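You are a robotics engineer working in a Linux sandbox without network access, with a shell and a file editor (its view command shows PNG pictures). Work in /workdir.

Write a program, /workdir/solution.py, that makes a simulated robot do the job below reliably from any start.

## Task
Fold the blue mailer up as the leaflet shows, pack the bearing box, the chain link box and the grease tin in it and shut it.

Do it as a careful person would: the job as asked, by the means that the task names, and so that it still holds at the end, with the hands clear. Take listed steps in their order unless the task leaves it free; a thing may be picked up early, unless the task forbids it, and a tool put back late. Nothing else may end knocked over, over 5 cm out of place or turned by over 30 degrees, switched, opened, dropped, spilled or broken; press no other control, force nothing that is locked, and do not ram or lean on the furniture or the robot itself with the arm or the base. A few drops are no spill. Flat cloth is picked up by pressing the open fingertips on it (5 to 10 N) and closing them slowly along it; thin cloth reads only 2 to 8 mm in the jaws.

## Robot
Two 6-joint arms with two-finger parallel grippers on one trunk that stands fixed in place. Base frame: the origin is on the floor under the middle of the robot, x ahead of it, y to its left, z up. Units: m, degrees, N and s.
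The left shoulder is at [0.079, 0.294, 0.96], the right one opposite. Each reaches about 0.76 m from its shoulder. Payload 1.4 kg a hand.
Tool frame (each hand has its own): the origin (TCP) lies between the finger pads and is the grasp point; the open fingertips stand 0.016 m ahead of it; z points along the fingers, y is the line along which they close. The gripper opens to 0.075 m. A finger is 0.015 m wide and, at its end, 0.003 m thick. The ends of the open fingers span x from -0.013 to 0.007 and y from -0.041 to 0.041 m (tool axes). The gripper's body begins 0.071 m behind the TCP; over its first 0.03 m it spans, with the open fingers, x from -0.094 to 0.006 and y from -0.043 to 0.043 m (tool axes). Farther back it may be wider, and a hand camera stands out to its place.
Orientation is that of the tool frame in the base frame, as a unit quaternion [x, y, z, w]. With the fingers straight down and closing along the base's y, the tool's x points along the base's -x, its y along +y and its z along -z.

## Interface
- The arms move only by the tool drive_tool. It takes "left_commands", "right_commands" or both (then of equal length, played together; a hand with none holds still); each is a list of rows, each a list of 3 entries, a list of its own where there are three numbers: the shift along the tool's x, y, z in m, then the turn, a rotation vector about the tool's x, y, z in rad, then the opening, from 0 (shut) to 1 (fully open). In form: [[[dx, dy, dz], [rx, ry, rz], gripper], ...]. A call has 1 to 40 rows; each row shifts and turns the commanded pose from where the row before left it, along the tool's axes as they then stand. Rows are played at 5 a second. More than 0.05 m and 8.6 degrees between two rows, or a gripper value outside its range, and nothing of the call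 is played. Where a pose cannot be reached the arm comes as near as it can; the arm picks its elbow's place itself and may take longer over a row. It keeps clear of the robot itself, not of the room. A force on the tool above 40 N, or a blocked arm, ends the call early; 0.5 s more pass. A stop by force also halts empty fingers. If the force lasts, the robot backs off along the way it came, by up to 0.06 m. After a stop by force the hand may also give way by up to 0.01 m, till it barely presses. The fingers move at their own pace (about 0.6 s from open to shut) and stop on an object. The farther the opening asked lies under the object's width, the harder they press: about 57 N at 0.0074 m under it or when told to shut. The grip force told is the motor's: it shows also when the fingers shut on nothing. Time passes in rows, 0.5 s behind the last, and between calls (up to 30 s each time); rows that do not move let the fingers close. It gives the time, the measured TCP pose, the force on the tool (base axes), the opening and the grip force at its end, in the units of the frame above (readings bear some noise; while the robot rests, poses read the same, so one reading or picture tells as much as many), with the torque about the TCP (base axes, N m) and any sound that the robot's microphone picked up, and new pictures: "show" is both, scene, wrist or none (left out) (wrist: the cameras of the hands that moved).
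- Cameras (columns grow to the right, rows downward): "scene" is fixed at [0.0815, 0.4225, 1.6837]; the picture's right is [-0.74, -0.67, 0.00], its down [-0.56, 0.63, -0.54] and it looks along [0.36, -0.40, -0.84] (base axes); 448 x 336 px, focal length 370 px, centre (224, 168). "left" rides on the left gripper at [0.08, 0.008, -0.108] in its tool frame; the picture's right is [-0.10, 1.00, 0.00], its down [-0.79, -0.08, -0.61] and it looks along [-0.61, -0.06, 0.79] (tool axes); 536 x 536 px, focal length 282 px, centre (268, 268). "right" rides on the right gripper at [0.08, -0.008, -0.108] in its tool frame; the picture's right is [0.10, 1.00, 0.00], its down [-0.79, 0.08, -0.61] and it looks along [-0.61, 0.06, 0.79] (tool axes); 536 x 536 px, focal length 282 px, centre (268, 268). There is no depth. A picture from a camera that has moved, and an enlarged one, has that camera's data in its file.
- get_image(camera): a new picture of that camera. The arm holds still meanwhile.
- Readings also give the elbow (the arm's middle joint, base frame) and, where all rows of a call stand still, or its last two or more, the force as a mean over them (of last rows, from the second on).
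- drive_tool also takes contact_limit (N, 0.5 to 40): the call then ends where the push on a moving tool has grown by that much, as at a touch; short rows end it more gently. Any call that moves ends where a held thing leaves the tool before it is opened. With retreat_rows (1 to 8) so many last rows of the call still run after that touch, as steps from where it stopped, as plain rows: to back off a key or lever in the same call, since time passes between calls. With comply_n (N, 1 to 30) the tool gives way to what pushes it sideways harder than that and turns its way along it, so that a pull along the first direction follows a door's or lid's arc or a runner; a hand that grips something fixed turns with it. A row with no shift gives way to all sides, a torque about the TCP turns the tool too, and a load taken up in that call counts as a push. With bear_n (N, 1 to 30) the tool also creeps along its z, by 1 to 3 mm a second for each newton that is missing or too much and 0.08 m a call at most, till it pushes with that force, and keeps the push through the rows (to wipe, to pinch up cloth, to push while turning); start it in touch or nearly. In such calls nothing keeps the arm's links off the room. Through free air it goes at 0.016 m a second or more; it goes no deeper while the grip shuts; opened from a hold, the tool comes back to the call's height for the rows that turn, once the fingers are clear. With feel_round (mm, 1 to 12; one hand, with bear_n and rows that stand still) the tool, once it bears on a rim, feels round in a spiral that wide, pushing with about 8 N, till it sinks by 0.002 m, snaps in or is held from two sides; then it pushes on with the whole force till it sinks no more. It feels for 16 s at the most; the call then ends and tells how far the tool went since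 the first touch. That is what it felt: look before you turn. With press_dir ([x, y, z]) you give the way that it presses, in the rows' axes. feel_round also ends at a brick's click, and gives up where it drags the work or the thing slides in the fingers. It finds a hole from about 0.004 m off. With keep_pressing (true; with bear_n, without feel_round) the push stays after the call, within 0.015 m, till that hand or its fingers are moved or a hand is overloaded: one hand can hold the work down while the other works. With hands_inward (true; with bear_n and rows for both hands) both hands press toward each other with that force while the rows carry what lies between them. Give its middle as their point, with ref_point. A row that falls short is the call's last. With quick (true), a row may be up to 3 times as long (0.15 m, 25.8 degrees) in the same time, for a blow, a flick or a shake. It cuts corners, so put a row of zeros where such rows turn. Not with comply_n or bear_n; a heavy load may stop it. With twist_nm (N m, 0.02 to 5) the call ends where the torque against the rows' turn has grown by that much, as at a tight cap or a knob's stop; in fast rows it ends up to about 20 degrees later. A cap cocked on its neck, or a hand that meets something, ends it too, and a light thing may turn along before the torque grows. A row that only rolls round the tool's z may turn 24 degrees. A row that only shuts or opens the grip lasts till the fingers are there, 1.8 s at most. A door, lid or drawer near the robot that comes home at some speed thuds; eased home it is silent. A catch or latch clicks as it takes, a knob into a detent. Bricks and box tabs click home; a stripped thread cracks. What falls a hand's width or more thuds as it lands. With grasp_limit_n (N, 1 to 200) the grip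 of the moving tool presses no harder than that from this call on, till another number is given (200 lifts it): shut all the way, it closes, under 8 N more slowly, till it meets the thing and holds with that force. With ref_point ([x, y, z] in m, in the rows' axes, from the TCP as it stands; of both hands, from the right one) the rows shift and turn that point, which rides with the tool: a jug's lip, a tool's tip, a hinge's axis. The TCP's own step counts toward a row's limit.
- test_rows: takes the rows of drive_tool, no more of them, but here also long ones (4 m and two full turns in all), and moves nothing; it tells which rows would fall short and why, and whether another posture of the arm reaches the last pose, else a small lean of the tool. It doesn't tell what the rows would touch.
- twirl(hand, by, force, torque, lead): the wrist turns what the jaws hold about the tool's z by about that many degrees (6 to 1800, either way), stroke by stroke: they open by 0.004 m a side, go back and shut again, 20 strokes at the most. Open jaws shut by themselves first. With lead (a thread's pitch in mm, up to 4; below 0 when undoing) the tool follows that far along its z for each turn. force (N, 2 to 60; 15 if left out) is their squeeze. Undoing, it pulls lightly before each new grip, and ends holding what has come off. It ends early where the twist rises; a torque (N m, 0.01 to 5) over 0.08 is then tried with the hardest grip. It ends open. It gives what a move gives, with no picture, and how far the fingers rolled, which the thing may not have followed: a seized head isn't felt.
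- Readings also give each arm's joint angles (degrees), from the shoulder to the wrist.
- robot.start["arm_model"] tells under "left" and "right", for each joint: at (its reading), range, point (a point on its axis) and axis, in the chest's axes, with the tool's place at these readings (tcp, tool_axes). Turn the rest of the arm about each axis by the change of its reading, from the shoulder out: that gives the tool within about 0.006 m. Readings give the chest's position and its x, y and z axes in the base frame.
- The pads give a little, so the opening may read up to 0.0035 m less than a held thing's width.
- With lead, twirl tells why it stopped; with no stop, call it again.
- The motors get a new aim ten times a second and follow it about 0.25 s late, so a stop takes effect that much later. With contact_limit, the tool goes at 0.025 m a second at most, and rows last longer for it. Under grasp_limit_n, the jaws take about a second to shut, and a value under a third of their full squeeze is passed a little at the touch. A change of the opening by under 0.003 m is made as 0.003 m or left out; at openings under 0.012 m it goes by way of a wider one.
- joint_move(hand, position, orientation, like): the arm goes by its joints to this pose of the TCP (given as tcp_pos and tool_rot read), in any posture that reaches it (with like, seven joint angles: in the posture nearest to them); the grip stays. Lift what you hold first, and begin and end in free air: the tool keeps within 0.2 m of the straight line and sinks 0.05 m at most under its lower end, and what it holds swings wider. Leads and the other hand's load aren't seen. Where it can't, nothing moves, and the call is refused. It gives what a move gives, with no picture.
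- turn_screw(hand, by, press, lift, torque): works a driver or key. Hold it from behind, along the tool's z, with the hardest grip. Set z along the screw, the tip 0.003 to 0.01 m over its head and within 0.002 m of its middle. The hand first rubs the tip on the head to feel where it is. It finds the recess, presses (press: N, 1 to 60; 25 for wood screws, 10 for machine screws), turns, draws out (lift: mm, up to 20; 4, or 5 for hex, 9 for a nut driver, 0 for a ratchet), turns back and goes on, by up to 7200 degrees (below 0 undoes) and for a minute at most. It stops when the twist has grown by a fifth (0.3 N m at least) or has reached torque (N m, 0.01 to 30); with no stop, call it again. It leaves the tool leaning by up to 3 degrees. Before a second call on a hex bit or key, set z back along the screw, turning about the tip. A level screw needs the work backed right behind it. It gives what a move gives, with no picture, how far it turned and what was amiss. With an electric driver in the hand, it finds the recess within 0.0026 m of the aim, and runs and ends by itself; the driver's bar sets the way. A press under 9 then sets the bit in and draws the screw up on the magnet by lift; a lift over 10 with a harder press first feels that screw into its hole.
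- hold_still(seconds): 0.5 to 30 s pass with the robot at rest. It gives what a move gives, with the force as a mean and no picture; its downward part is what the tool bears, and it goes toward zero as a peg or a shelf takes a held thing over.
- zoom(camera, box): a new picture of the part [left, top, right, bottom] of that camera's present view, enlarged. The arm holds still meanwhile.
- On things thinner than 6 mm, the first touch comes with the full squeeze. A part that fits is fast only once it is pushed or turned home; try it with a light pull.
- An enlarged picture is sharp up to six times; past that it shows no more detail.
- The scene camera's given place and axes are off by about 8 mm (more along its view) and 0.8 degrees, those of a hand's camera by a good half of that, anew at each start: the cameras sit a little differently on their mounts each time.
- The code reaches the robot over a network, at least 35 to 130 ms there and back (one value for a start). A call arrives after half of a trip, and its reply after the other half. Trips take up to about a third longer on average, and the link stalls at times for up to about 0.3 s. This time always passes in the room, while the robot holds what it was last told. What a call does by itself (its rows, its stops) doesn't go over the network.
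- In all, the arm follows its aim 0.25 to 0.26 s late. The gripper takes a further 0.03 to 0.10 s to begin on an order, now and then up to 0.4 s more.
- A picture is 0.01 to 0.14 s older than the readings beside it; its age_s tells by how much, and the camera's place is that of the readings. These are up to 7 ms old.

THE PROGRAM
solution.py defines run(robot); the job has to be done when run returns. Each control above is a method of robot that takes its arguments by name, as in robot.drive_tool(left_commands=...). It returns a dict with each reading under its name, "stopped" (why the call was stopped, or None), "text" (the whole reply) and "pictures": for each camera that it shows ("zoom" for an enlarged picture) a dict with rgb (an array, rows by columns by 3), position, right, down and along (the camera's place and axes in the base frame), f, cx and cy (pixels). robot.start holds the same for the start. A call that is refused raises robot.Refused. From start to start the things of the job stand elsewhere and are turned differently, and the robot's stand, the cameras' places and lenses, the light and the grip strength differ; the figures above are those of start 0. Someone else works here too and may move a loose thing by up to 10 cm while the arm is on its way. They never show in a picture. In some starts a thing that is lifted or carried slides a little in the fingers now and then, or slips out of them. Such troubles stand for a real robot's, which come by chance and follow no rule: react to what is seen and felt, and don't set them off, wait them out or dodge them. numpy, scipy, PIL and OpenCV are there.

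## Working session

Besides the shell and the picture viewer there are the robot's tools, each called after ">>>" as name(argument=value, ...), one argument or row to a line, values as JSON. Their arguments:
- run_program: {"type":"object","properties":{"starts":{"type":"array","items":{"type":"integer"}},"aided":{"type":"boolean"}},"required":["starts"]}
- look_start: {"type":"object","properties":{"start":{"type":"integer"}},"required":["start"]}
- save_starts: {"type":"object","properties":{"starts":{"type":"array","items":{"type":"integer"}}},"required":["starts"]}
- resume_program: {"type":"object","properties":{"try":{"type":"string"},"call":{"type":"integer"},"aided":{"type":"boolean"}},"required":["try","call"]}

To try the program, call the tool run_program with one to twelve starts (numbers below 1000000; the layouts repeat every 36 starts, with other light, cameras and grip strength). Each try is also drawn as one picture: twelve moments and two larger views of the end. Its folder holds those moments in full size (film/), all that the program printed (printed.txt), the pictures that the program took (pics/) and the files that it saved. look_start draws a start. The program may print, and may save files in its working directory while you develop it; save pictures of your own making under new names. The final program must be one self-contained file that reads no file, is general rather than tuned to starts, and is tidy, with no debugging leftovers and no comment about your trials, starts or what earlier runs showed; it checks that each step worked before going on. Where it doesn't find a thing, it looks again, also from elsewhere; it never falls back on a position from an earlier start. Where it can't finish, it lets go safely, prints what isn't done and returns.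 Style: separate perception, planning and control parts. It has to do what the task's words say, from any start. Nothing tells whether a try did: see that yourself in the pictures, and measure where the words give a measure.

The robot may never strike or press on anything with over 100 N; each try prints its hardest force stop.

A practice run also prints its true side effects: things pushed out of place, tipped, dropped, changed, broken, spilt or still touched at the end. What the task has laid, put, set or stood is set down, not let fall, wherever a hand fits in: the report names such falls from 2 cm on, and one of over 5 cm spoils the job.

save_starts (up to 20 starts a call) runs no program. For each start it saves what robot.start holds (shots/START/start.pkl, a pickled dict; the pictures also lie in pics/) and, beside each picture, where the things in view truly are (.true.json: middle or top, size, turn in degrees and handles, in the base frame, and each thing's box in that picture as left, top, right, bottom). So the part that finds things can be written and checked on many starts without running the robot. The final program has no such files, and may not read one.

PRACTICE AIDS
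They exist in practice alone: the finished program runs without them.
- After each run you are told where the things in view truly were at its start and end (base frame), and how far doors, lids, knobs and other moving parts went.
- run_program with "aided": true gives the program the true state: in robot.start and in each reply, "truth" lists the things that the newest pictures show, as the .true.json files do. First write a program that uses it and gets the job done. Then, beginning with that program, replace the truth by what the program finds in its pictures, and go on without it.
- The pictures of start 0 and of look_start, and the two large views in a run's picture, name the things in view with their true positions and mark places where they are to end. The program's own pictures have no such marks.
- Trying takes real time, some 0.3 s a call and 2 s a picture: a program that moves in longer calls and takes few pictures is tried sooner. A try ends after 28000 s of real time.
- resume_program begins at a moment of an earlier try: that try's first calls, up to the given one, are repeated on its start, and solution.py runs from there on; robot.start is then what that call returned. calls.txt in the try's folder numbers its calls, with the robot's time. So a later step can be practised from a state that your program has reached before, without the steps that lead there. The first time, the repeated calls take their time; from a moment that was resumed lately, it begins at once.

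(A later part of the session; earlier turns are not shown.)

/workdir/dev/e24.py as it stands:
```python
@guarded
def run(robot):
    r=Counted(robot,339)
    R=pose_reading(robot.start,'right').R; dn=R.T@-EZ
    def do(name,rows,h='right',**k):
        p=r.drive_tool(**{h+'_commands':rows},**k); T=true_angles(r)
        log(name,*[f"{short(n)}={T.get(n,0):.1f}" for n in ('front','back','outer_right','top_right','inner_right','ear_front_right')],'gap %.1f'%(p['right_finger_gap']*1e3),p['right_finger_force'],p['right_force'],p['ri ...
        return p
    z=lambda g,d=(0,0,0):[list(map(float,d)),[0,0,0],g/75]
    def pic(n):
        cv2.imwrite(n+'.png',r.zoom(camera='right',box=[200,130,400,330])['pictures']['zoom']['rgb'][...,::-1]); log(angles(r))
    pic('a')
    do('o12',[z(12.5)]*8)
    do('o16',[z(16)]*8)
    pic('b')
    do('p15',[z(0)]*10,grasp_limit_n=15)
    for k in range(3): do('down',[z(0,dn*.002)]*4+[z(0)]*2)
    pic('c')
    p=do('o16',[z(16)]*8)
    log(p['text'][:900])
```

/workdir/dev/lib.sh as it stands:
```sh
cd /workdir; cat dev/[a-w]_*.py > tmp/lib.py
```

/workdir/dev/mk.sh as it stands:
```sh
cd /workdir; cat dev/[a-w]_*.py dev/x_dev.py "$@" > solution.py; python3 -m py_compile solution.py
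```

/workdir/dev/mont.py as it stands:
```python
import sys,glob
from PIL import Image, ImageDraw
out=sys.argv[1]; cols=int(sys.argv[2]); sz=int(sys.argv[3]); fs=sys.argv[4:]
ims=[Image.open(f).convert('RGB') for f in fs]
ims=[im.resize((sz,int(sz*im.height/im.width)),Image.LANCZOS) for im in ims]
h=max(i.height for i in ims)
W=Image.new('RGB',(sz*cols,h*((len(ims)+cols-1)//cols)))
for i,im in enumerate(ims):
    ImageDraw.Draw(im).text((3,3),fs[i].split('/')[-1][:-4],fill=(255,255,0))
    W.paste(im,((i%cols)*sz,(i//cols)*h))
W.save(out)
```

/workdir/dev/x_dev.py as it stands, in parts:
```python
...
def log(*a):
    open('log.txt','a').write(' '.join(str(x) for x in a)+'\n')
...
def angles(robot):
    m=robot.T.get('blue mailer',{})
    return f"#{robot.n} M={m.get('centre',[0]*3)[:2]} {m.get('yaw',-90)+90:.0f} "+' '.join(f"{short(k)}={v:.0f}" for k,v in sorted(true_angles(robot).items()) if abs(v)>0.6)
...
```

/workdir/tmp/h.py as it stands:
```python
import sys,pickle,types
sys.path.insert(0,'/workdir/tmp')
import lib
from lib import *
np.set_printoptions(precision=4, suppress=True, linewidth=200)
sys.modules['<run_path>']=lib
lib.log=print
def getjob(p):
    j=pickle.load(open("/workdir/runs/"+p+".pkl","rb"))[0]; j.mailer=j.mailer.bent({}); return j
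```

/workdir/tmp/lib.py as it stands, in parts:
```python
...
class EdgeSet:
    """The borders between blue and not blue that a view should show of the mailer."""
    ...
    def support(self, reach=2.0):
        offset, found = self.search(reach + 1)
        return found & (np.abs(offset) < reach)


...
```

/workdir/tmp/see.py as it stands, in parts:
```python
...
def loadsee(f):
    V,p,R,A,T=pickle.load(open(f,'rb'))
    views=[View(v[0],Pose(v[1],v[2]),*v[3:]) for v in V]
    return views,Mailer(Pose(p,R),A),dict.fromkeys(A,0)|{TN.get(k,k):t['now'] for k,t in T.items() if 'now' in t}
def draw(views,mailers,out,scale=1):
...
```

>>> resume_program(
  try="055_start0",
  call=339,
  aided=true,
)

```text
start 0: the program ran to its end; ended at 827 s after 10 calls; force stops 0; side effects: spares mailer left front ear is still touched; spares mailer left back ear is still touched; spares mailer right side is still touched; spares mailer right inner is still touched; picture: runs/056_start0/film.png
truly, at the start (base frame, m): blue mailer middle [0.488, 0.246, 0.741], turned -85.0 degrees; bearing box middle [0.511, -0.099, 0.752], turned -27.0 degrees; blue mailer inside top [0.492, 0.246, 0.743], turned -85.0 degrees; chain link box middle [0.473, -0.162, 0.752], turned -34.0 degrees; grease tin middle [0.436, -0.224, 0.753], turned -31.0 degrees; blue mailer front wall middle [0.401, 0.238, 0.741], turned to 0.0 degrees (shut 90.0, open 0.0); blue mailer right front ear middle [0.412, 0.124, 0.741], turned to -0.0 degrees (shut 90.0, open 0.0); blue mailer left front ear middle [0.392, 0.353, 0.741], turned to -0.0 degrees (shut 90.0, open 0.0); blue mailer right outer wall middle [0.499, 0.121, 0.741], turned to -0.0 degrees (shut 90.0, open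 0.0); blue mailer right wall top middle [0.502, 0.087, 0.741], turned to 0.0 degrees (shut 90.0, open 0.0); blue mailer left outer wall middle [0.477, 0.37, 0.741], turned to -0.0 degrees (shut 90.0, open 0.0); blue mailer right inner wall middle [0.505, 0.053, 0.741], turned to 0.0 degrees (shut 90.0, open 0.0); blue mailer back wall middle [0.576, 0.254, 0.741], turned to -0.0 degrees (shut 90.0, open 0.0); blue mailer left wall top middle [0.474, 0.405, 0.741], turned to 0.0 degrees (shut 90.0, open 0.0); blue mailer right back ear middle [0.584, 0.139, 0.741], turned to 0.0 degrees (shut 90.0, open 0.0); blue mailer left inner wall middle [0.471, 0.439, 0.741], turned to 0.0 degrees (shut 90.0, open 0.0)
truly, at the end (base frame, m): blue mailer middle [0.381, 0.232, 0.741], turned -91.0 degrees; bearing box middle [0.511, -0.099, 0.752], turned -27.0 degrees; blue mailer inside top [0.385, 0.232, 0.743], turned -91.0 degrees; chain link box middle [0.473, -0.162, 0.752], turned -34.0 degrees; grease tin middle [0.436, -0.224, 0.753], turned -31.0 degrees; blue mailer right inner wall middle [0.38, 0.151, 0.777], turned to 101.9 degrees (shut 90.0, open 0.0); blue mailer right outer wall middle [0.379, 0.139, 0.773], turned to 90.0 degrees (shut 90.0, open 0.0); blue mailer right wall top middle [0.379, 0.142, 0.806], turned to 67.1 degrees (shut 90.0, open 0.0); blue mailer left front ear middle [0.345, 0.314, 0.775], turned to 110.5 degrees (shut 90.0, open 0.0); blue mailer right front ear middle [0.344, 0.142, 0.775], turned to 89.6 degrees (shut 90.0, open 0.0); blue mailer left back ear middle [0.417, 0.316, 0.774], turned to 101.9 degrees (shut 90.0, open 0.0); blue mailer left outer wall middle [0.382, 0.357, 0.742], turned to 0.0 degrees (shut 90.0, open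 0.0); blue mailer left wall top middle [0.383, 0.392, 0.742], turned to -0.1 degrees (shut 90.0, open 0.0); blue mailer front wall middle [0.32, 0.233, 0.772], turned to 82.2 degrees (shut 90.0, open 0.0); blue mailer right lid wing middle [0.448, 0.126, 0.859], turned to -1.2 degrees (shut 90.0, open 0.0); blue mailer left inner wall middle [0.383, 0.426, 0.742], turned to 0.1 degrees (shut 90.0, open 0.0)
truly, parts that move: blue mailer front wall turns from 90 (shut) to 0 (open) degrees: 0 at the start, 0 to 83.3 on the way, 82.2 at the end; blue mailer right front ear turns from 90 (shut) to 0 (open) degrees: -0 at the start, -0 to 90.1 on the way, 89.6 at the end; blue mailer left front ear turns from 90 (shut) to 0 (open) degrees: -0 at the start, -0 to 120.8 on the way, 110.5 at the end; blue mailer right outer wall turns from 90 (shut) to 0 (open) degrees: -0 at the start, -0 to 90.4 on the way, 90 at the end; blue mailer right wall top turns from 90 (shut) to 0 (open) degrees: 0 at the start, 0 to 77.5 on the way, 67.1 at the end; blue mailer left outer wall turns from 90 (shut) to 0 (open) degrees: -0 at the start, -0 to 0.1 on the way, 0 at the end; blue mailer right inner wall turns from 90 (shut) to 0 (open) degrees: 0 at the start, 0 to 111.3 on the way, 101.9 at the end; blue mailer back wall turns from 90 (shut) to 0 (open) degrees: -0 at the start, -0 to 85.9 on the way, 85.8 at the end
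```

```bash
cd /workdir/runs/056_start0; cat log.txt | grep -v 'settle\|CHECKPOINT\|^      #' | cut -c1-230; python3 ../../dev/mont.py ../../tmp/m.png 3 400 a.png b.png c.png
```

```text
#340 M=[0.382, 0.235] -2 ebL=106 efL=121 efR=90 front=82 innerR=111 outerR=90 topR=69 wingR=-1
o12 front=82.3 back=0.0 outerR=90.2 topR=68.6 innerR=105.0 efR=89.8 gap 12.9 1.5 [-2.0, -1.7, 0.6] 0.7983 
o16 front=82.3 back=0.0 outerR=89.2 topR=67.0 innerR=101.7 efR=89.4 gap 16.1 1.5 [1.1, 1.3, 1.5] 0.7984 
#343 M=[0.381, 0.232] -1 ebL=102 efL=111 efR=89 front=82 innerR=102 outerR=89 topR=67 wingR=-1
p15 front=82.4 back=0.0 outerR=90.0 topR=68.7 innerR=111.3 efR=89.6 gap 9.2 12.0 [0.0, 0.6, 2.8] 0.798 
down front=82.4 back=0.0 outerR=90.0 topR=68.7 innerR=111.3 efR=89.6 gap 9.2 12.2 [2.4, 3.1, 5.8] 0.7976 
down front=82.4 back=0.0 outerR=90.0 topR=68.7 innerR=111.3 efR=89.6 gap 9.2 11.7 [0.4, 3.2, 8.0] 0.7972 
down front=82.4 back=0.0 outerR=90.0 topR=68.7 innerR=111.3 efR=89.6 gap 9.2 12.0 [0.6, 1.6, 9.0] 0.7967 
#348 M=[0.381, 0.234] -1 ebL=104 efL=115 efR=90 front=82 innerR=111 outerR=90 topR=69 wingR=-1
o16 front=82.2 back=0.0 outerR=90.0 topR=67.1 innerR=101.9 efR=89.6 gap 16.3 1.4 [-1.0, -1.5, 3.2] 0.7927 
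time_s: 827.2
left_tcp_pos: [0.3658, 0.326, 0.7763]
left_tool_rot: [-0.684, 0.72, -0.049, -0.107]
left_force: [0.7, 1.3, 0.6]
left_mean force: [0.32, 0.74, 1.3]
left_wrist_torque: [0.03, 0.01, 0.02]
left_finger_gap: 0.0439
left_finger_force: 0.0
left_joint angles: [-18.1, 34.5, 0.0, 113.6, 40.6, 79.7, 68.1]
left_elbow: [0.221, 0.3529, 1.1781]
right_tcp_pos: [0.3691, 0.1601, 0.7927]
right_tool_rot: [0.034, 0.971, 0.033, 0.235]
right_force: [-1.0, -1.5, 3.2]
right_mean force: [-0.55, -1.21, 3.53]
right_wrist_torque: [-0.08, 0.03, 0.03]
right_finger_gap: 0.0163
right_finger_force: 1.4
right_joint angles: [58.8, 62.8, 0.0, 52.3, 47.5, 111.5, 59.4]
right_elbow: [0.1919, -0.0821, 1.0811]
right joints allow a turn about the tool's z of: [50.0, -60.0]
chest position: [0.0001, -0.0003, 0.9599]
chest axes: [[1.0, 0.0, 0.0], [0.0, 1.0, 0.0], [0.0, 0.0, 1.0]]
```

View /workdir/tmp/m.png

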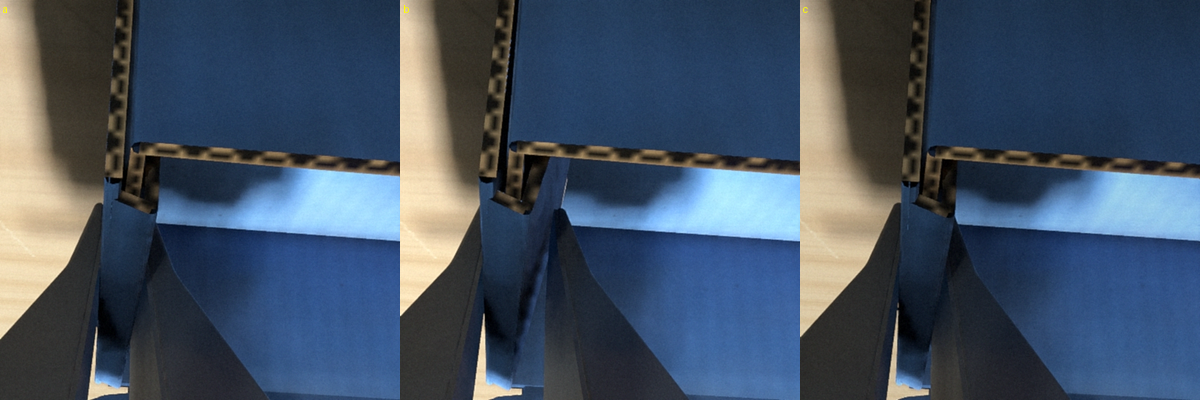

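```bash
cd /workdir; python3 - <<'EOF'
s=open('dev/e24.py').read()
s=s[:s.index("    pic('a')")]+'''    do('o12',[z(12.5)]*4)
    do('p15',[z(0)]*10,grasp_limit_n=12)
    for k in range(7): do('down',[z(0,dn*.003)]*4+[z(0)]*2)
    pic('a')
    do('p30',[z(0)]*8,grasp_limit_n=25)
    for k in range(2): do('down',[z(0,dn*.003)]*4+[z(0)]*2)
    pic('b')
'''
open('dev/e24.py','w').write(s)
EOF
sh dev/mk.sh dev/e24.py
```

```text
(no output)
```

>>> resume_program(
  try="055_start0",
  call=339,
  aided=true,
)

```text
start 0: the program ran to its end; ended at 830 s after 14 calls; force stops 0; side effects: spares mailer left front ear is still touched; spares mailer right side is still touched; spares mailer right inner is still touched; spares mailer left back ear is still touched; picture: runs/057_start0/film.png
truly, at the start (base frame, m): blue mailer middle [0.488, 0.246, 0.741], turned -85.0 degrees; bearing box middle [0.511, -0.099, 0.752], turned -27.0 degrees; blue mailer inside top [0.492, 0.246, 0.743], turned -85.0 degrees; chain link box middle [0.473, -0.162, 0.752], turned -34.0 degrees; grease tin middle [0.436, -0.224, 0.753], turned -31.0 degrees; blue mailer front wall middle [0.401, 0.238, 0.741], turned to 0.0 degrees (shut 90.0, open 0.0); blue mailer right front ear middle [0.412, 0.124, 0.741], turned to -0.0 degrees (shut 90.0, open 0.0); blue mailer left front ear middle [0.392, 0.353, 0.741], turned to -0.0 degrees (shut 90.0, open 0.0); blue mailer right outer wall middle [0.499, 0.121, 0.741], turned to -0.0 degrees (shut 90.0, open 0.0); blue mailer right wall top middle [0.502, 0.087, 0.741], turned to 0.0 degrees (shut 90.0, open 0.0); blue mailer left outer wall middle [0.477, 0.37, 0.741], turned to -0.0 degrees (shut 90.0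, open 0.0); blue mailer right inner wall middle [0.505, 0.053, 0.741], turned to 0.0 degrees (shut 90.0, open 0.0); blue mailer back wall middle [0.576, 0.254, 0.741], turned to -0.0 degrees (shut 90.0, open 0.0); blue mailer left wall top middle [0.474, 0.405, 0.741], turned to 0.0 degrees (shut 90.0, open 0.0); blue mailer right back ear middle [0.584, 0.139, 0.741], turned to 0.0 degrees (shut 90.0, open 0.0); blue mailer left inner wall middle [0.471, 0.439, 0.741], turned to 0.0 degrees (shut 90.0, open 0.0)
truly, at the end (base frame, m): blue mailer middle [0.385, 0.239, 0.741], turned -91.0 degrees; bearing box middle [0.511, -0.099, 0.752], turned -27.0 degrees; blue mailer inside top [0.389, 0.239, 0.743], turned -91.0 degrees; chain link box middle [0.473, -0.162, 0.752], turned -34.0 degrees; grease tin middle [0.436, -0.224, 0.753], turned -31.0 degrees; blue mailer right outer wall middle [0.383, 0.146, 0.773], turned to 90.3 degrees (shut 90.0, open 0.0); blue mailer right inner wall middle [0.383, 0.153, 0.775], turned to 102.9 degrees (shut 90.0, open 0.0); blue mailer left front ear middle [0.344, 0.313, 0.774], turned to 131.3 degrees (shut 90.0, open 0.0); blue mailer right front ear middle [0.348, 0.15, 0.774], turned to 89.9 degrees (shut 90.0, open 0.0); blue mailer right wall top middle [0.383, 0.15, 0.805], turned to 77.4 degrees (shut 90.0, open 0.0); blue mailer left back ear middle [0.421, 0.322, 0.774], turned to 106.0 degrees (shut 90.0, open 0.0); blue mailer left outer wall middle [0.387, 0.364, 0.742], turned to 0.0 degrees (shut 90.0, open 0.0); blue mailer left wall top middle [0.387, 0.399, 0.742], turned to -0.1 degrees (shut 90.0, open 0.0); blue mailer front wall middle [0.324, 0.24, 0.772], turned to 83.0 degrees (shut 90.0, open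 0.0); blue mailer back wall middle [0.444, 0.239, 0.773], turned to 84.9 degrees (shut 90.0, open 0.0); blue mailer left inner wall middle [0.388, 0.434, 0.742], turned to 0.0 degrees (shut 90.0, open 0.0)
truly, parts that move: blue mailer front wall turns from 90 (shut) to 0 (open) degrees: 0 at the start, 0 to 83 on the way, 83 at the end; blue mailer right front ear turns from 90 (shut) to 0 (open) degrees: -0 at the start, -0 to 90 on the way, 89.9 at the end; blue mailer left front ear turns from 90 (shut) to 0 (open) degrees: -0 at the start, -0 to 131.3 on the way, 131.3 at the end; blue mailer right outer wall turns from 90 (shut) to 0 (open) degrees: -0 at the start, -0 to 90.4 on the way, 90.3 at the end; blue mailer right wall top turns from 90 (shut) to 0 (open) degrees: 0 at the start, 0 to 77.4 on the way, 77.4 at the end; blue mailer left outer wall turns from 90 (shut) to 0 (open) degrees: -0 at the start, -0 to -0 on the way, 0 at the end; blue mailer right inner wall turns from 90 (shut) to 0 (open) degrees: 0 at the start, 0 to 111.2 on the way, 102.9 at the end; blue mailer back wall turns from 90 (shut) to 0 (open) degrees: -0 at the start, -0 to 85 on the way, 84.9 at the end
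```

```bash
cd /workdir/runs/057_start0; cat log.txt | grep -v 'settle\|CHECKPOINT\|^      #' | cut -c1-230
```

```text
o12 front=82.3 back=0.0 outerR=90.2 topR=68.6 innerR=105.0 efR=89.8 gap 12.9 1.1 [-0.6, -1.6, 0.9] 0.7981 
p15 front=82.4 back=0.0 outerR=90.1 topR=68.8 innerR=111.2 efR=89.7 gap 9.2 9.6 [0.1, -1.1, 1.6] 0.7981 
down front=82.4 back=0.0 outerR=90.0 topR=68.8 innerR=111.2 efR=89.6 gap 9.2 9.6 [1.1, 3.7, 6.1] 0.7976 
down front=82.4 back=0.0 outerR=90.0 topR=68.8 innerR=111.2 efR=89.6 gap 9.2 10.1 [0.0, 0.1, 7.7] 0.797 
down front=82.4 back=0.0 outerR=90.2 topR=70.6 innerR=109.5 efR=89.7 gap 9.2 10.9 [-1.4, -0.8, 11.6] 0.7956 
down front=82.5 back=0.0 outerR=90.3 topR=71.4 innerR=108.7 efR=89.9 gap 9.2 10.8 [-2.0, -1.5, 13.8] 0.7944 
down front=82.6 back=0.0 outerR=90.4 topR=71.8 innerR=108.3 efR=90.0 gap 9.4 11.5 [-3.4, -4.6, 15.6] 0.7919 
down front=82.7 back=85.0 outerR=90.3 topR=74.7 innerR=105.5 efR=89.9 gap 9.2 10.8 [-3.5, -4.1, 14.1] 0.7793 
down front=83.0 back=84.9 outerR=90.3 topR=76.4 innerR=103.8 efR=89.9 gap 9.4 11.0 [-3.8, -5.2, 14.3] 0.7672 
#349 M=[0.383, 0.236] -1 back=85 ebL=106 efL=123 efR=90 front=83 innerR=104 outerR=90 topR=76
p30 front=83.0 back=84.9 outerR=90.3 topR=76.6 innerR=103.7 efR=89.9 gap 9.0 22.5 [-5.9, -7.6, 15.0] 0.7669 
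down front=83.0 back=84.9 outerR=90.3 topR=76.9 innerR=103.4 efR=89.9 gap 9.0 22.7 [-8.0, -10.2, 20.2] 0.7657 
down front=83.0 back=84.9 outerR=90.3 topR=77.4 innerR=102.9 efR=89.9 gap 9.0 22.7 [-5.0, -5.0, 23.2] 0.7647 
#353 M=[0.385, 0.239] -1 back=85 ebL=106 efL=131 efR=90 front=83 innerR=103 outerR=90 topR=77
```

```bash
cd /workdir; python3 - <<'EOF'
s=open('dev/e24.py').read()
s=s[:s.index("    do('o12'")].replace('339','353')+'''    do('ease',[z(0,-dn*.005)]*10)
    do('o13',[z(13)]*6)
    do('o20',[z(20)]*6)
    do('o30',[z(30)]*10)
    pic('a')
    do('up',[z(30,(0,0,-.01))]*7+[z(30)]*4)
    cv2.imwrite('b.png',r.get_image(camera='right')['pictures']['right']['rgb'][...,::-1])
    log(angles(r))
'''
open('dev/e24.py','w').write(s)
EOF
sh dev/mk.sh dev/e24.py
```

```text
(no output)
```

>>> resume_program(
  try="057_start0",
  call=353,
  aided=true,
)

```text
start 0: the program ran to its end; ended at 843 s after 7 calls; force stops 0; side effects: spares mailer left front ear is still touched; spares mailer left back ear is still touched; picture: runs/058_start0/film.png
truly, at the start (base frame, m): blue mailer middle [0.488, 0.246, 0.741], turned -85.0 degrees; bearing box middle [0.511, -0.099, 0.752], turned -27.0 degrees; blue mailer inside top [0.492, 0.246, 0.743], turned -85.0 degrees; chain link box middle [0.473, -0.162, 0.752], turned -34.0 degrees; grease tin middle [0.436, -0.224, 0.753], turned -31.0 degrees; blue mailer front wall middle [0.401, 0.238, 0.741], turned to 0.0 degrees (shut 90.0, open 0.0); blue mailer right front ear middle [0.412, 0.124, 0.741], turned to -0.0 degrees (shut 90.0, open 0.0); blue mailer left front ear middle [0.392, 0.353, 0.741], turned to -0.0 degrees (shut 90.0, open 0.0); blue mailer right outer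 wall middle [0.499, 0.121, 0.741], turned to -0.0 degrees (shut 90.0, open 0.0); blue mailer right wall top middle [0.502, 0.087, 0.741], turned to 0.0 degrees (shut 90.0, open 0.0); blue mailer left outer wall middle [0.477, 0.37, 0.741], turned to -0.0 degrees (shut 90.0, open 0.0); blue mailer right inner wall middle [0.505, 0.053, 0.741], turned to 0.0 degrees (shut 90.0, open 0.0); blue mailer back wall middle [0.576, 0.254, 0.741], turned to -0.0 degrees (shut 90.0, open 0.0); blue mailer left wall top middle [0.474, 0.405, 0.741], turned to 0.0 degrees (shut 90.0, open 0.0); blue mailer right back ear middle [0.584, 0.139, 0.741], turned to 0.0 degrees (shut 90.0, open 0.0); blue mailer left inner wall middle [0.471, 0.439, 0.741], turned to 0.0 degrees (shut 90.0, open 0.0)
truly, at the end (base frame, m): blue mailer middle [0.39, 0.224, 0.741], turned -88.0 degrees; bearing box middle [0.511, -0.099, 0.752], turned -27.0 degrees; blue mailer inside top [0.394, 0.224, 0.743], turned -88.0 degrees; chain link box middle [0.473, -0.162, 0.752], turned -34.0 degrees; grease tin middle [0.436, -0.224, 0.753], turned -31.0 degrees; blue mailer right front ear middle [0.358, 0.132, 0.775], turned to 89.5 degrees (shut 90.0, open 0.0); blue mailer left front ear middle [0.351, 0.317, 0.774], turned to 79.1 degrees (shut 90.0, open 0.0); blue mailer right inner wall middle [0.393, 0.137, 0.775], turned to 102.6 degrees (shut 90.0, open 0.0); blue mailer right outer wall middle [0.394, 0.13, 0.773], turned to 89.6 degrees (shut 90.0, open 0.0); blue mailer right wall top middle [0.394, 0.133, 0.805], turned to 76.5 degrees (shut 90.0, open 0.0); blue mailer left outer wall middle [0.386, 0.349, 0.742], turned to 0.0 degrees (shut 90.0, open 0.0); blue mailer left back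 ear middle [0.422, 0.317, 0.774], turned to 85.2 degrees (shut 90.0, open 0.0); blue mailer left wall top middle [0.384, 0.383, 0.742], turned to -0.1 degrees (shut 90.0, open 0.0); blue mailer front wall middle [0.33, 0.221, 0.772], turned to 82.9 degrees (shut 90.0, open 0.0); blue mailer left inner wall middle [0.383, 0.418, 0.742], turned to 0.1 degrees (shut 90.0, open 0.0); blue mailer left lid wing middle [0.456, 0.331, 0.859], turned to 0.0 degrees (shut 90.0, open 0.0)
truly, parts that move: blue mailer front wall turns from 90 (shut) to 0 (open) degrees: 0 at the start, 0 to 83 on the way, 82.9 at the end; blue mailer right front ear turns from 90 (shut) to 0 (open) degrees: -0 at the start, -0 to 90 on the way, 89.5 at the end; blue mailer left front ear turns from 90 (shut) to 0 (open) degrees: -0 at the start, -0 to 134.5 on the way, 79.1 at the end; blue mailer right outer wall turns from 90 (shut) to 0 (open) degrees: -0 at the start, -0 to 90.4 on the way, 89.6 at the end; blue mailer right wall top turns from 90 (shut) to 0 (open) degrees: 0 at the start, 0 to 77.6 on the way, 76.5 at the end; blue mailer left outer wall turns from 90 (shut) to 0 (open) degrees: -0 at the start, -0 to -0 on the way, 0 at the end; blue mailer right inner wall turns from 90 (shut) to 0 (open) degrees: 0 at the start, 0 to 111.2 on the way, 102.6 at the end; blue mailer back wall turns from 90 (shut) to 0 (open) degrees: -0 at the start, -0 to 85 on the way, 84.4 at the end
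```

```bash
cd /workdir/runs/058_start0; cat log.txt | grep -v 'settle\|CHECKPOINT\|^      #' | cut -c1-230;  python3 ../../dev/mont.py ../../tmp/m.png 2 450 a.png b.png
```

```text
ease front=83.0 back=84.9 outerR=89.9 topR=77.6 innerR=102.7 efR=89.5 gap 9.0 22.3 [-0.9, 2.2, 9.6] 0.768 
o13 front=82.9 back=84.5 outerR=89.7 topR=76.6 innerR=102.6 efR=89.5 gap 13.1 2.0 [0.4, 0.1, 6.8] 0.7653 
o20 front=82.9 back=84.4 outerR=89.7 topR=76.6 innerR=102.6 efR=89.5 gap 20.0 0.1 [-0.5, -0.1, 7.3] 0.7653 
o30 front=82.9 back=84.4 outerR=89.7 topR=76.6 innerR=102.6 efR=89.5 gap 29.9 0.0 [-0.9, -2.8, 7.9] 0.7649 
#358 M=[0.385, 0.241] 0 back=84 ebL=107 efL=134 efR=90 front=83 innerR=103 outerR=90 topR=77
up front=82.9 back=0.0 outerR=89.6 topR=76.5 innerR=102.6 efR=89.5 gap 29.9 0.0 [1.8, 3.7, -0.3] 0.7919 
#360 M=[0.39, 0.224] 2 ebL=85 efL=79 efR=90 front=83 innerR=103 outerR=90 topR=76
```

View /workdir/tmp/m.png

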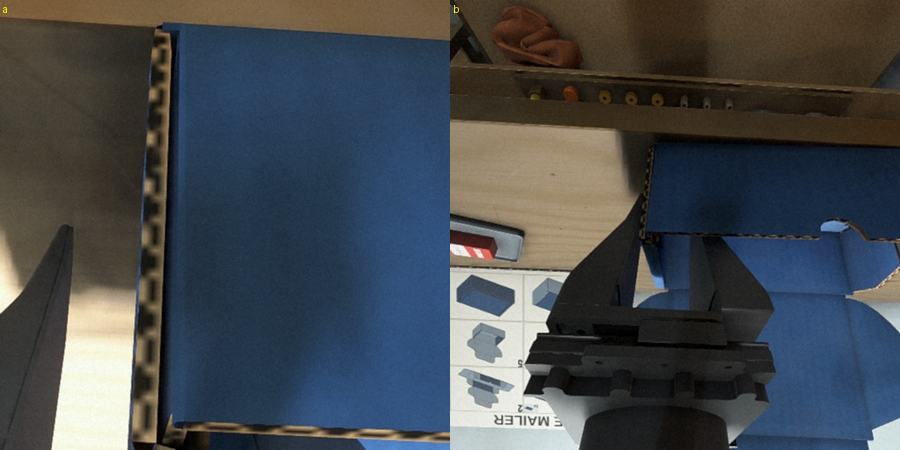

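```bash
cd /workdir; for d in 5 9; do echo == $d; sed -n '/CHECKPOINT a/,/CHECKPOINT b/p' runs/051_start$d/log.txt | grep -v 'settle\|press_stroke\|^hold\|CHECKP\|touch err\|grasp err' | cut -c1-150; done
```

```text
== 5
  see#38 [0.343 0.089] 7.0 s0.93/412 
      #41 M=[0.377, 0.22, 0.741] 12.0 t0
  see#43 [0.374 0.223] 11.9 s0.91/284 ['floor']
  see#46 [0.374 0.226] 12.4 s0.91/280 ['floor']
      #47 M=[0.377, 0.225, 0.741] 13.0 t0
  see#49 [0.375 0.228] 13.1 s0.92/274 ['floor']
plan left lift_stroke ear_back_left -0.005 0.052 0 -1 m17
  see#56 [0.375 0.228] 12.9 s0.94/118 
      #59 ebL=70
    work err [-7 25 12] F [-3  5 10]
      #60 ebL=43
  see#62 [0.376 0.227] 13.2 s0.90/288 ebL=43 
plan left carry_stroke back 0 -1 ((0, 50), (20, 80), (55, 80)) m15
  see#68 [0.375 0.227] 13.1 s0.97/168 
      #70 ebL=49
      #71 back=54 ebL=80
    work err [-3  0 -4] F [3 0 2]
      #72 back=24
    back err [-3  1 -1] F [-2 -1  1]
      #73 ebL=67
      #74 back=21 ebL=43
  see#76 [0.374 0.227] 13.9 s0.89/296 back=21 ebL=44 ebR=0 
plan left carry_stroke back 36 -1 ((30, 60), (60, 65), (88, 60)) m16
  see#82 [0.372 0.227] 13.8 s0.88/171 
      #84 ebL=61
      #85 back=81 M=[0.375, 0.225, 0.744] 14.0 t2
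    work err [0 1 0] F [1 1 3]
      #86 back=37
    back err [0 0 2] F [-3  0  2]
      #87 ebL=53 M=[0.375, 0.225, 0.742] 14.0 t0
      #88 back=34 ebL=43
  see#90 [0.374 0.227] 13.8 s0.93/260 back=34 ebL=43 ebR=-0 
plan left carry_stroke back 39 1 ((46, 26), (75, 25), (90, 8), (110, -12), (130, -25), (165, -33)) m11
  see#97 [0.375 0.228] 13.9 s0.94/142 
      #99 back=41 ebL=26
      #100 ebL=-23 wingR=-11
      #101 ebL=-28 ebR=-24 wingR=1 M=[0.37, 0.225, 0.742] 15.0 t0
    work err [3 6 5] F [3 5 7]
      #102 back=87 ebL=9 ebR=-10 outerR=-4
    back err [-7  2 -5] F [-1  3 -1]
      #103 back=80 ebL=5 outerR=-0
  see#106 [0.37  0.228] 15.0 s0.89/286 back=80 ebL=6 ebR=-9 
  see#111 [0.368 0.227] 14.7 s0.98/241 
      #114 M=[0.412, 0.231, 0.742] -3.0 t0
  see#116 [0.411 0.233] -2.8 s0.95/163 ['floor']
      #117 M=[0.418, 0.23, 0.742] -4.0 t0
  see#119 [0.416 0.232] -4.2 s0.91/162 ['floor']
plan left lift_stroke ear_front_left 0.005 0.052 0 -1 m17
  see#126 [0.416 0.233] -3.9 s0.93/66 
      #129 efL=101
    work err [0 5 2] F [0 1 2]
      #130 efL=50
  see#132 [0.415 0.233] -3.8 s0.93/255 efL=51 
plan left carry_stroke front 41 1 ((0, 35), (60, 28), (85, 0), (105, -18), (120, -25)) m9
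  see#138 [0.415 0.234] -3.8 s0.91/268 ebR=-12(-10) 
      #140 efL=34
      #141 efL=-6 front=87
      #142 efL=-26 front=117
    work err [ 1 -1 -1] F [-1 -1  1]
      #143 efL=22 front=62
    back err [ 1  0 -1] F [ 4  2 -1]
      #144 efL=9
      #145 efL=6
  see#147 [0.418 0.232] -4.1 s0.95/235 front=60 efL=6 efR=2 
plan left tip_over_stroke front -0.03 0.063 168 8 1 m22
      #152 back=76
  see#153 [0.417 0.231] -4.4 s0.95/98 
      #155 efL=-6 efR=-6 front=140
    work err [-16   4  12] F [-8  0 16]
      #156 efR=-1 front=74
  see#158 [0.418 0.232] -4.5 s0.89/177 front=74 efL=6(-6) efR=-2 ['ear_front_left']
  see#160 [0.418 0.232] -4.6 s0.79/460 front=74 efL=-5 efR=0 ['ear_front_left', 'ear_front_right']
  see#162 [0.418 0.232] -4.4 s0.79/716 front=74 efL=-5 efR=0 ['ear_front_left']
plan left tip_over_stroke front -0.03 0.063 168 8 1 m22
  see#168 [0.419 0.23 ] -4.5 s0.94/98 
      #170 efL=-12 efR=-10 front=143
    work err [-10   0  16] F [-8  0 18]
      #171 efL=-6 efR=-2 front=79
  see#173 [0.418 0.233] -4.5 s0.90/180 front=80 efL=-5 efR=-2 ['ear_front_left']
  see#175 [0.418 0.233] -4.5 s0.95/299 front=80 efL=-5 efR=-2 
== 9
  see#38 [0.463 0.157] 13.5 s0.79/396 
      #41 M=[0.381, 0.223, 0.741] 14.0 t0
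  see#43 [0.384 0.224] 14.3 s0.66/296 ['floor']
      #44 M=[0.374, 0.227, 0.741] 14.0 t0
  see#46 [0.378 0.228] 14.4 s0.65/296 ['floor']
plan left lift_stroke ear_back_left -0.005 0.052 0 -1 m17
  see#53 [0.377 0.228] 14.2 s0.54/121 ['floor']
      #58 ebL=19
    work err [-1 -1  0] F [-3  1  0]
  see#61 [0.379 0.227] 14.3 s0.65/304 ebL=21 
  see#63 [0.378 0.227] 14.3 s0.64/581 ebL=20 
plan left lift_stroke ear_back_left -0.005 0.052 0 -1 m17
  see#69 [0.378 0.228] 13.9 s0.52/112 ['floor']
      #73 ebL=110
    work err [-1  2  0] F [-4  1  1]
      #74 ebL=55
  see#76 [0.38  0.228] 14.3 s0.67/300 ebL=57 
plan left carry_stroke back 0 -1 ((0, 50), (20, 80), (55, 80)) m14
  see#82 [0.378 0.228] 14.2 s0.52/187 ['floor']
      #85 ebL=50
      #86 back=55 ebL=80
    work err [-4 -2 -1] F [0 0 7]
      #87 back=25
    back err [-3  1  1] F [-2  0  2]
      #88 ebL=68
      #89 back=22 ebL=55
  see#91 [0.378 0.228] 14.6 s0.68/311 back=21 ebL=56 ebR=1 
plan left carry_stroke back 36 -1 ((30, 60), (60, 65), (88, 60)) m14
  see#97 [0.379 0.228] 14.5 s0.57/208 ebL=58(55) 
      #99 ebL=61
      #100 back=82 M=[0.376, 0.228, 0.744] 14.0 t2
    work err [-1  2  1] F [2 0 3]
      #101 back=38
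    back err [-1  0  1] F [-3 -1  1]
      #102 back=34 ebL=55 M=[0.376, 0.228, 0.742] 14.0 t0
  see#105 [0.377 0.234] 14.2 s0.76/285 back=35 ebL=62(55) ebR=1 
plan left carry_stroke back 36 1 ((46, 26), (75, 25), (90, 8), (110, -12), (130, -25), (165, -33)) m9
  see#112 [0.378 0.23 ] 13.9 s0.54/156 ['floor']
      #114 back=44 ebL=26
      #115 back=131 ebL=-24 wingR=-14
      #116 back=148 ebL=-28 ebR=-24 wingR=-8 M=[0.367, 0.23, 0.742] 16.0 t0
    work err [1 6 4] F [4 4 6]
      #117 back=87 ebL=-12 ebR=-10 wingR=1 M=[0.36, 0.219, 0.743] 24.0 t1
    back err [-24  -3  -4] F [-5  9  4]
      #118 back=68 ebL=-25
      #119 ebL=-7
  see#121 [0.362 0.222] 24.7 s0.55/223 back=69 ebL=-4(-7) ebR=-10 
  see#124 [0.36  0.219] 24.9 s0.63/461 back=67 ebL=-7 ebR=-10 
plan left carry_stroke back 36 1 ((46, 26), (75, 25), (90, 8), (110, -12), (130, -25), (165, -33)) m6
EXC JobFailed('stopped in row 15 (left hand): the force on the tool passed its limit at 40 N (the readings are from after the stop); the commanded pos
```

```bash
cd /workdir; ls runs/051_start9/film | tail -3; python3 dev/mont.py tmp/m.png 3 420 $(ls runs/051_start9/film/* | tail -1) $(ls runs/051_start5/film/* | tail -1) $(ls runs/051_start13/film/* | tail -1)
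```

```text
09_227s.png
10_272s.png
11_323s.png
```

View /workdir/tmp/m.png

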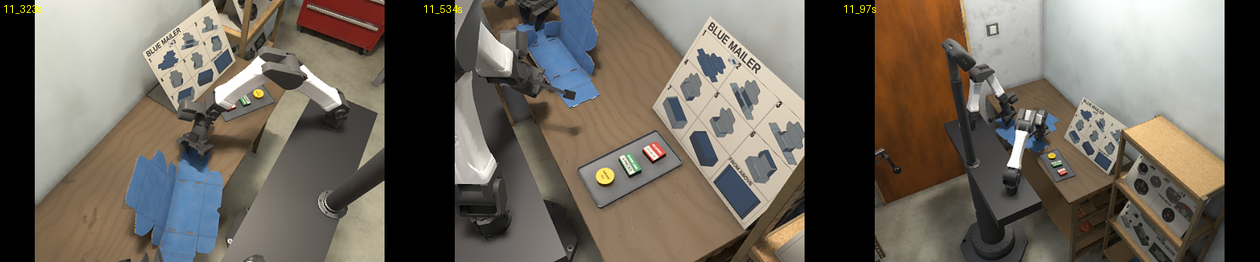

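```bash
cd /workdir; cat tmp/see.py; sh dev/lib.sh; cd tmp; python3 see.py 051_start9/see105 051_start9/see112 2>&1 | tail -3
```

```text
from h import *
import glob,time
exec(open('/workdir/dev/x_dev.py').read().split("TN=")[1].join(["TN=",""]).split("def angles")[0])
def loadsee(f):
    V,p,R,A,T=pickle.load(open(f,'rb'))
    views=[View(v[0],Pose(v[1],v[2]),*v[3:]) for v in V]
    return views,Mailer(Pose(p,R),A),dict.fromkeys(A,0)|{TN.get(k,k):t['now'] for k,t in T.items() if 'now' in t}
def draw(views,mailers,out,scale=1):
    ims=[]
    for v in views:
        im=cv2.resize(v.rgb[...,::-1].astype('u1'),None,fx=scale,fy=scale,interpolation=cv2.INTER_CUBIC)
        for M,c in zip(mailers,((0,255,0),(0,255,255))):
            e=EdgeSet(v,v.pose,M); ok=e.support()
            for p,o in zip(e.pixels,ok): cv2.circle(im,(int((p[0]+.5)*scale),int((p[1]+.5)*scale)),1,c if o else (0,0,255),-1)
        ims.append(im)
    cv2.imwrite(out,np.hstack(ims))
```

```bash
cd /workdir/tmp; cat > t.py <<'EOF'
from see import *
v,M,T=loadsee('/workdir/runs/051_start9/see105.pkl')
draw(v,[M],'m.png',1.25)
for x in v:
    e=EdgeSet(x,x.pose,M); print(len(e.pixels),e.support().mean(), x.f, x.rgb[x.blue>0].mean(0))
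EOF
python3 t.py
```

```text
122 0.4426229508196721 282.5 [126.8765 160.8906 200.6355]
162 0.16049382716049382 282.5 [ 92.7312 120.1623 151.5844]
```

View /workdir/tmp/m.png

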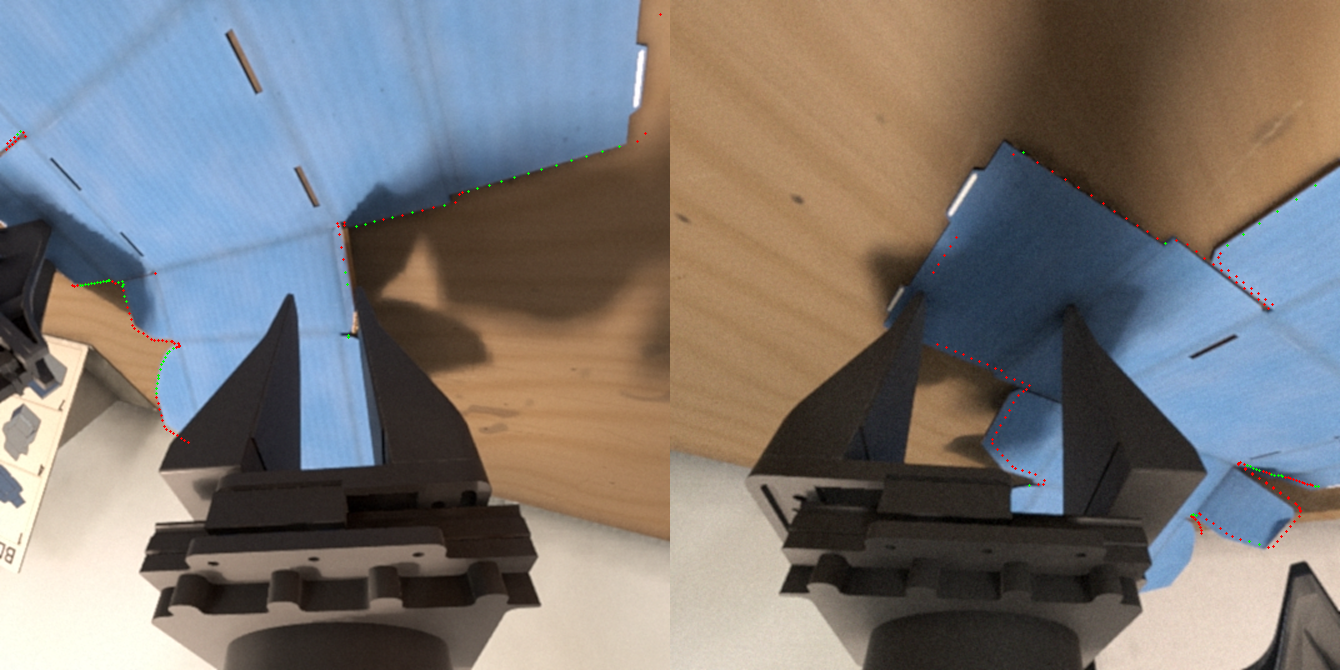

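```bash
cd /workdir; ls; wc -l dev/*.py; ls tmp | head -80
```

```text
__pycache__
dev
pics
runs
shots
solution.py
start0
tmp
   111 dev/a_base.py
   183 dev/b_model.py
   145 dev/c_arm.py
   381 dev/d_see.py
    20 dev/e1.py
     8 dev/e10.py
    25 dev/e11.py
     8 dev/e12.py
    20 dev/e13.py
    21 dev/e14.py
    25 dev/e15.py
     6 dev/e16.py
     7 dev/e17.py
     7 dev/e18.py
     4 dev/e19.py
    16 dev/e2.py
    14 dev/e20.py
     6 dev/e21.py
    11 dev/e22.py
     9 dev/e23.py
    19 dev/e24.py
    14 dev/e25.py
     9 dev/e26.py
    19 dev/e27.py
     7 dev/e28.py
    21 dev/e3.py
    14 dev/e4.py
     8 dev/e5.py
    43 dev/e6.py
    22 dev/e7.py
    15 dev/e8.py
    12 dev/e9.py
   208 dev/e_plan.py
   438 dev/e_strokes.py
   179 dev/f_ctl.py
    46 dev/fit0.py
   254 dev/g_job.py
    27 dev/kin.py
    37 dev/lib0.py
    77 dev/lib1.py
    21 dev/model.py
    11 dev/mont.py
    66 dev/x_dev.py
    53 dev/y_cal.py
    31 dev/y_prim.py
  2678 total
a.png
cal.py
cal2.py
carry.py
d.sh
dry.py
ext.py
fing.py
geo.py
h.py
kp.py
lib.py
m.png
reach.py
rect.png
rect.py
sc0.png
sc1.png
scan.py
see.py
t.py
t2.py
tab.py
tips.py
top.png
top.py
turn_ear.txt
tv.py
```

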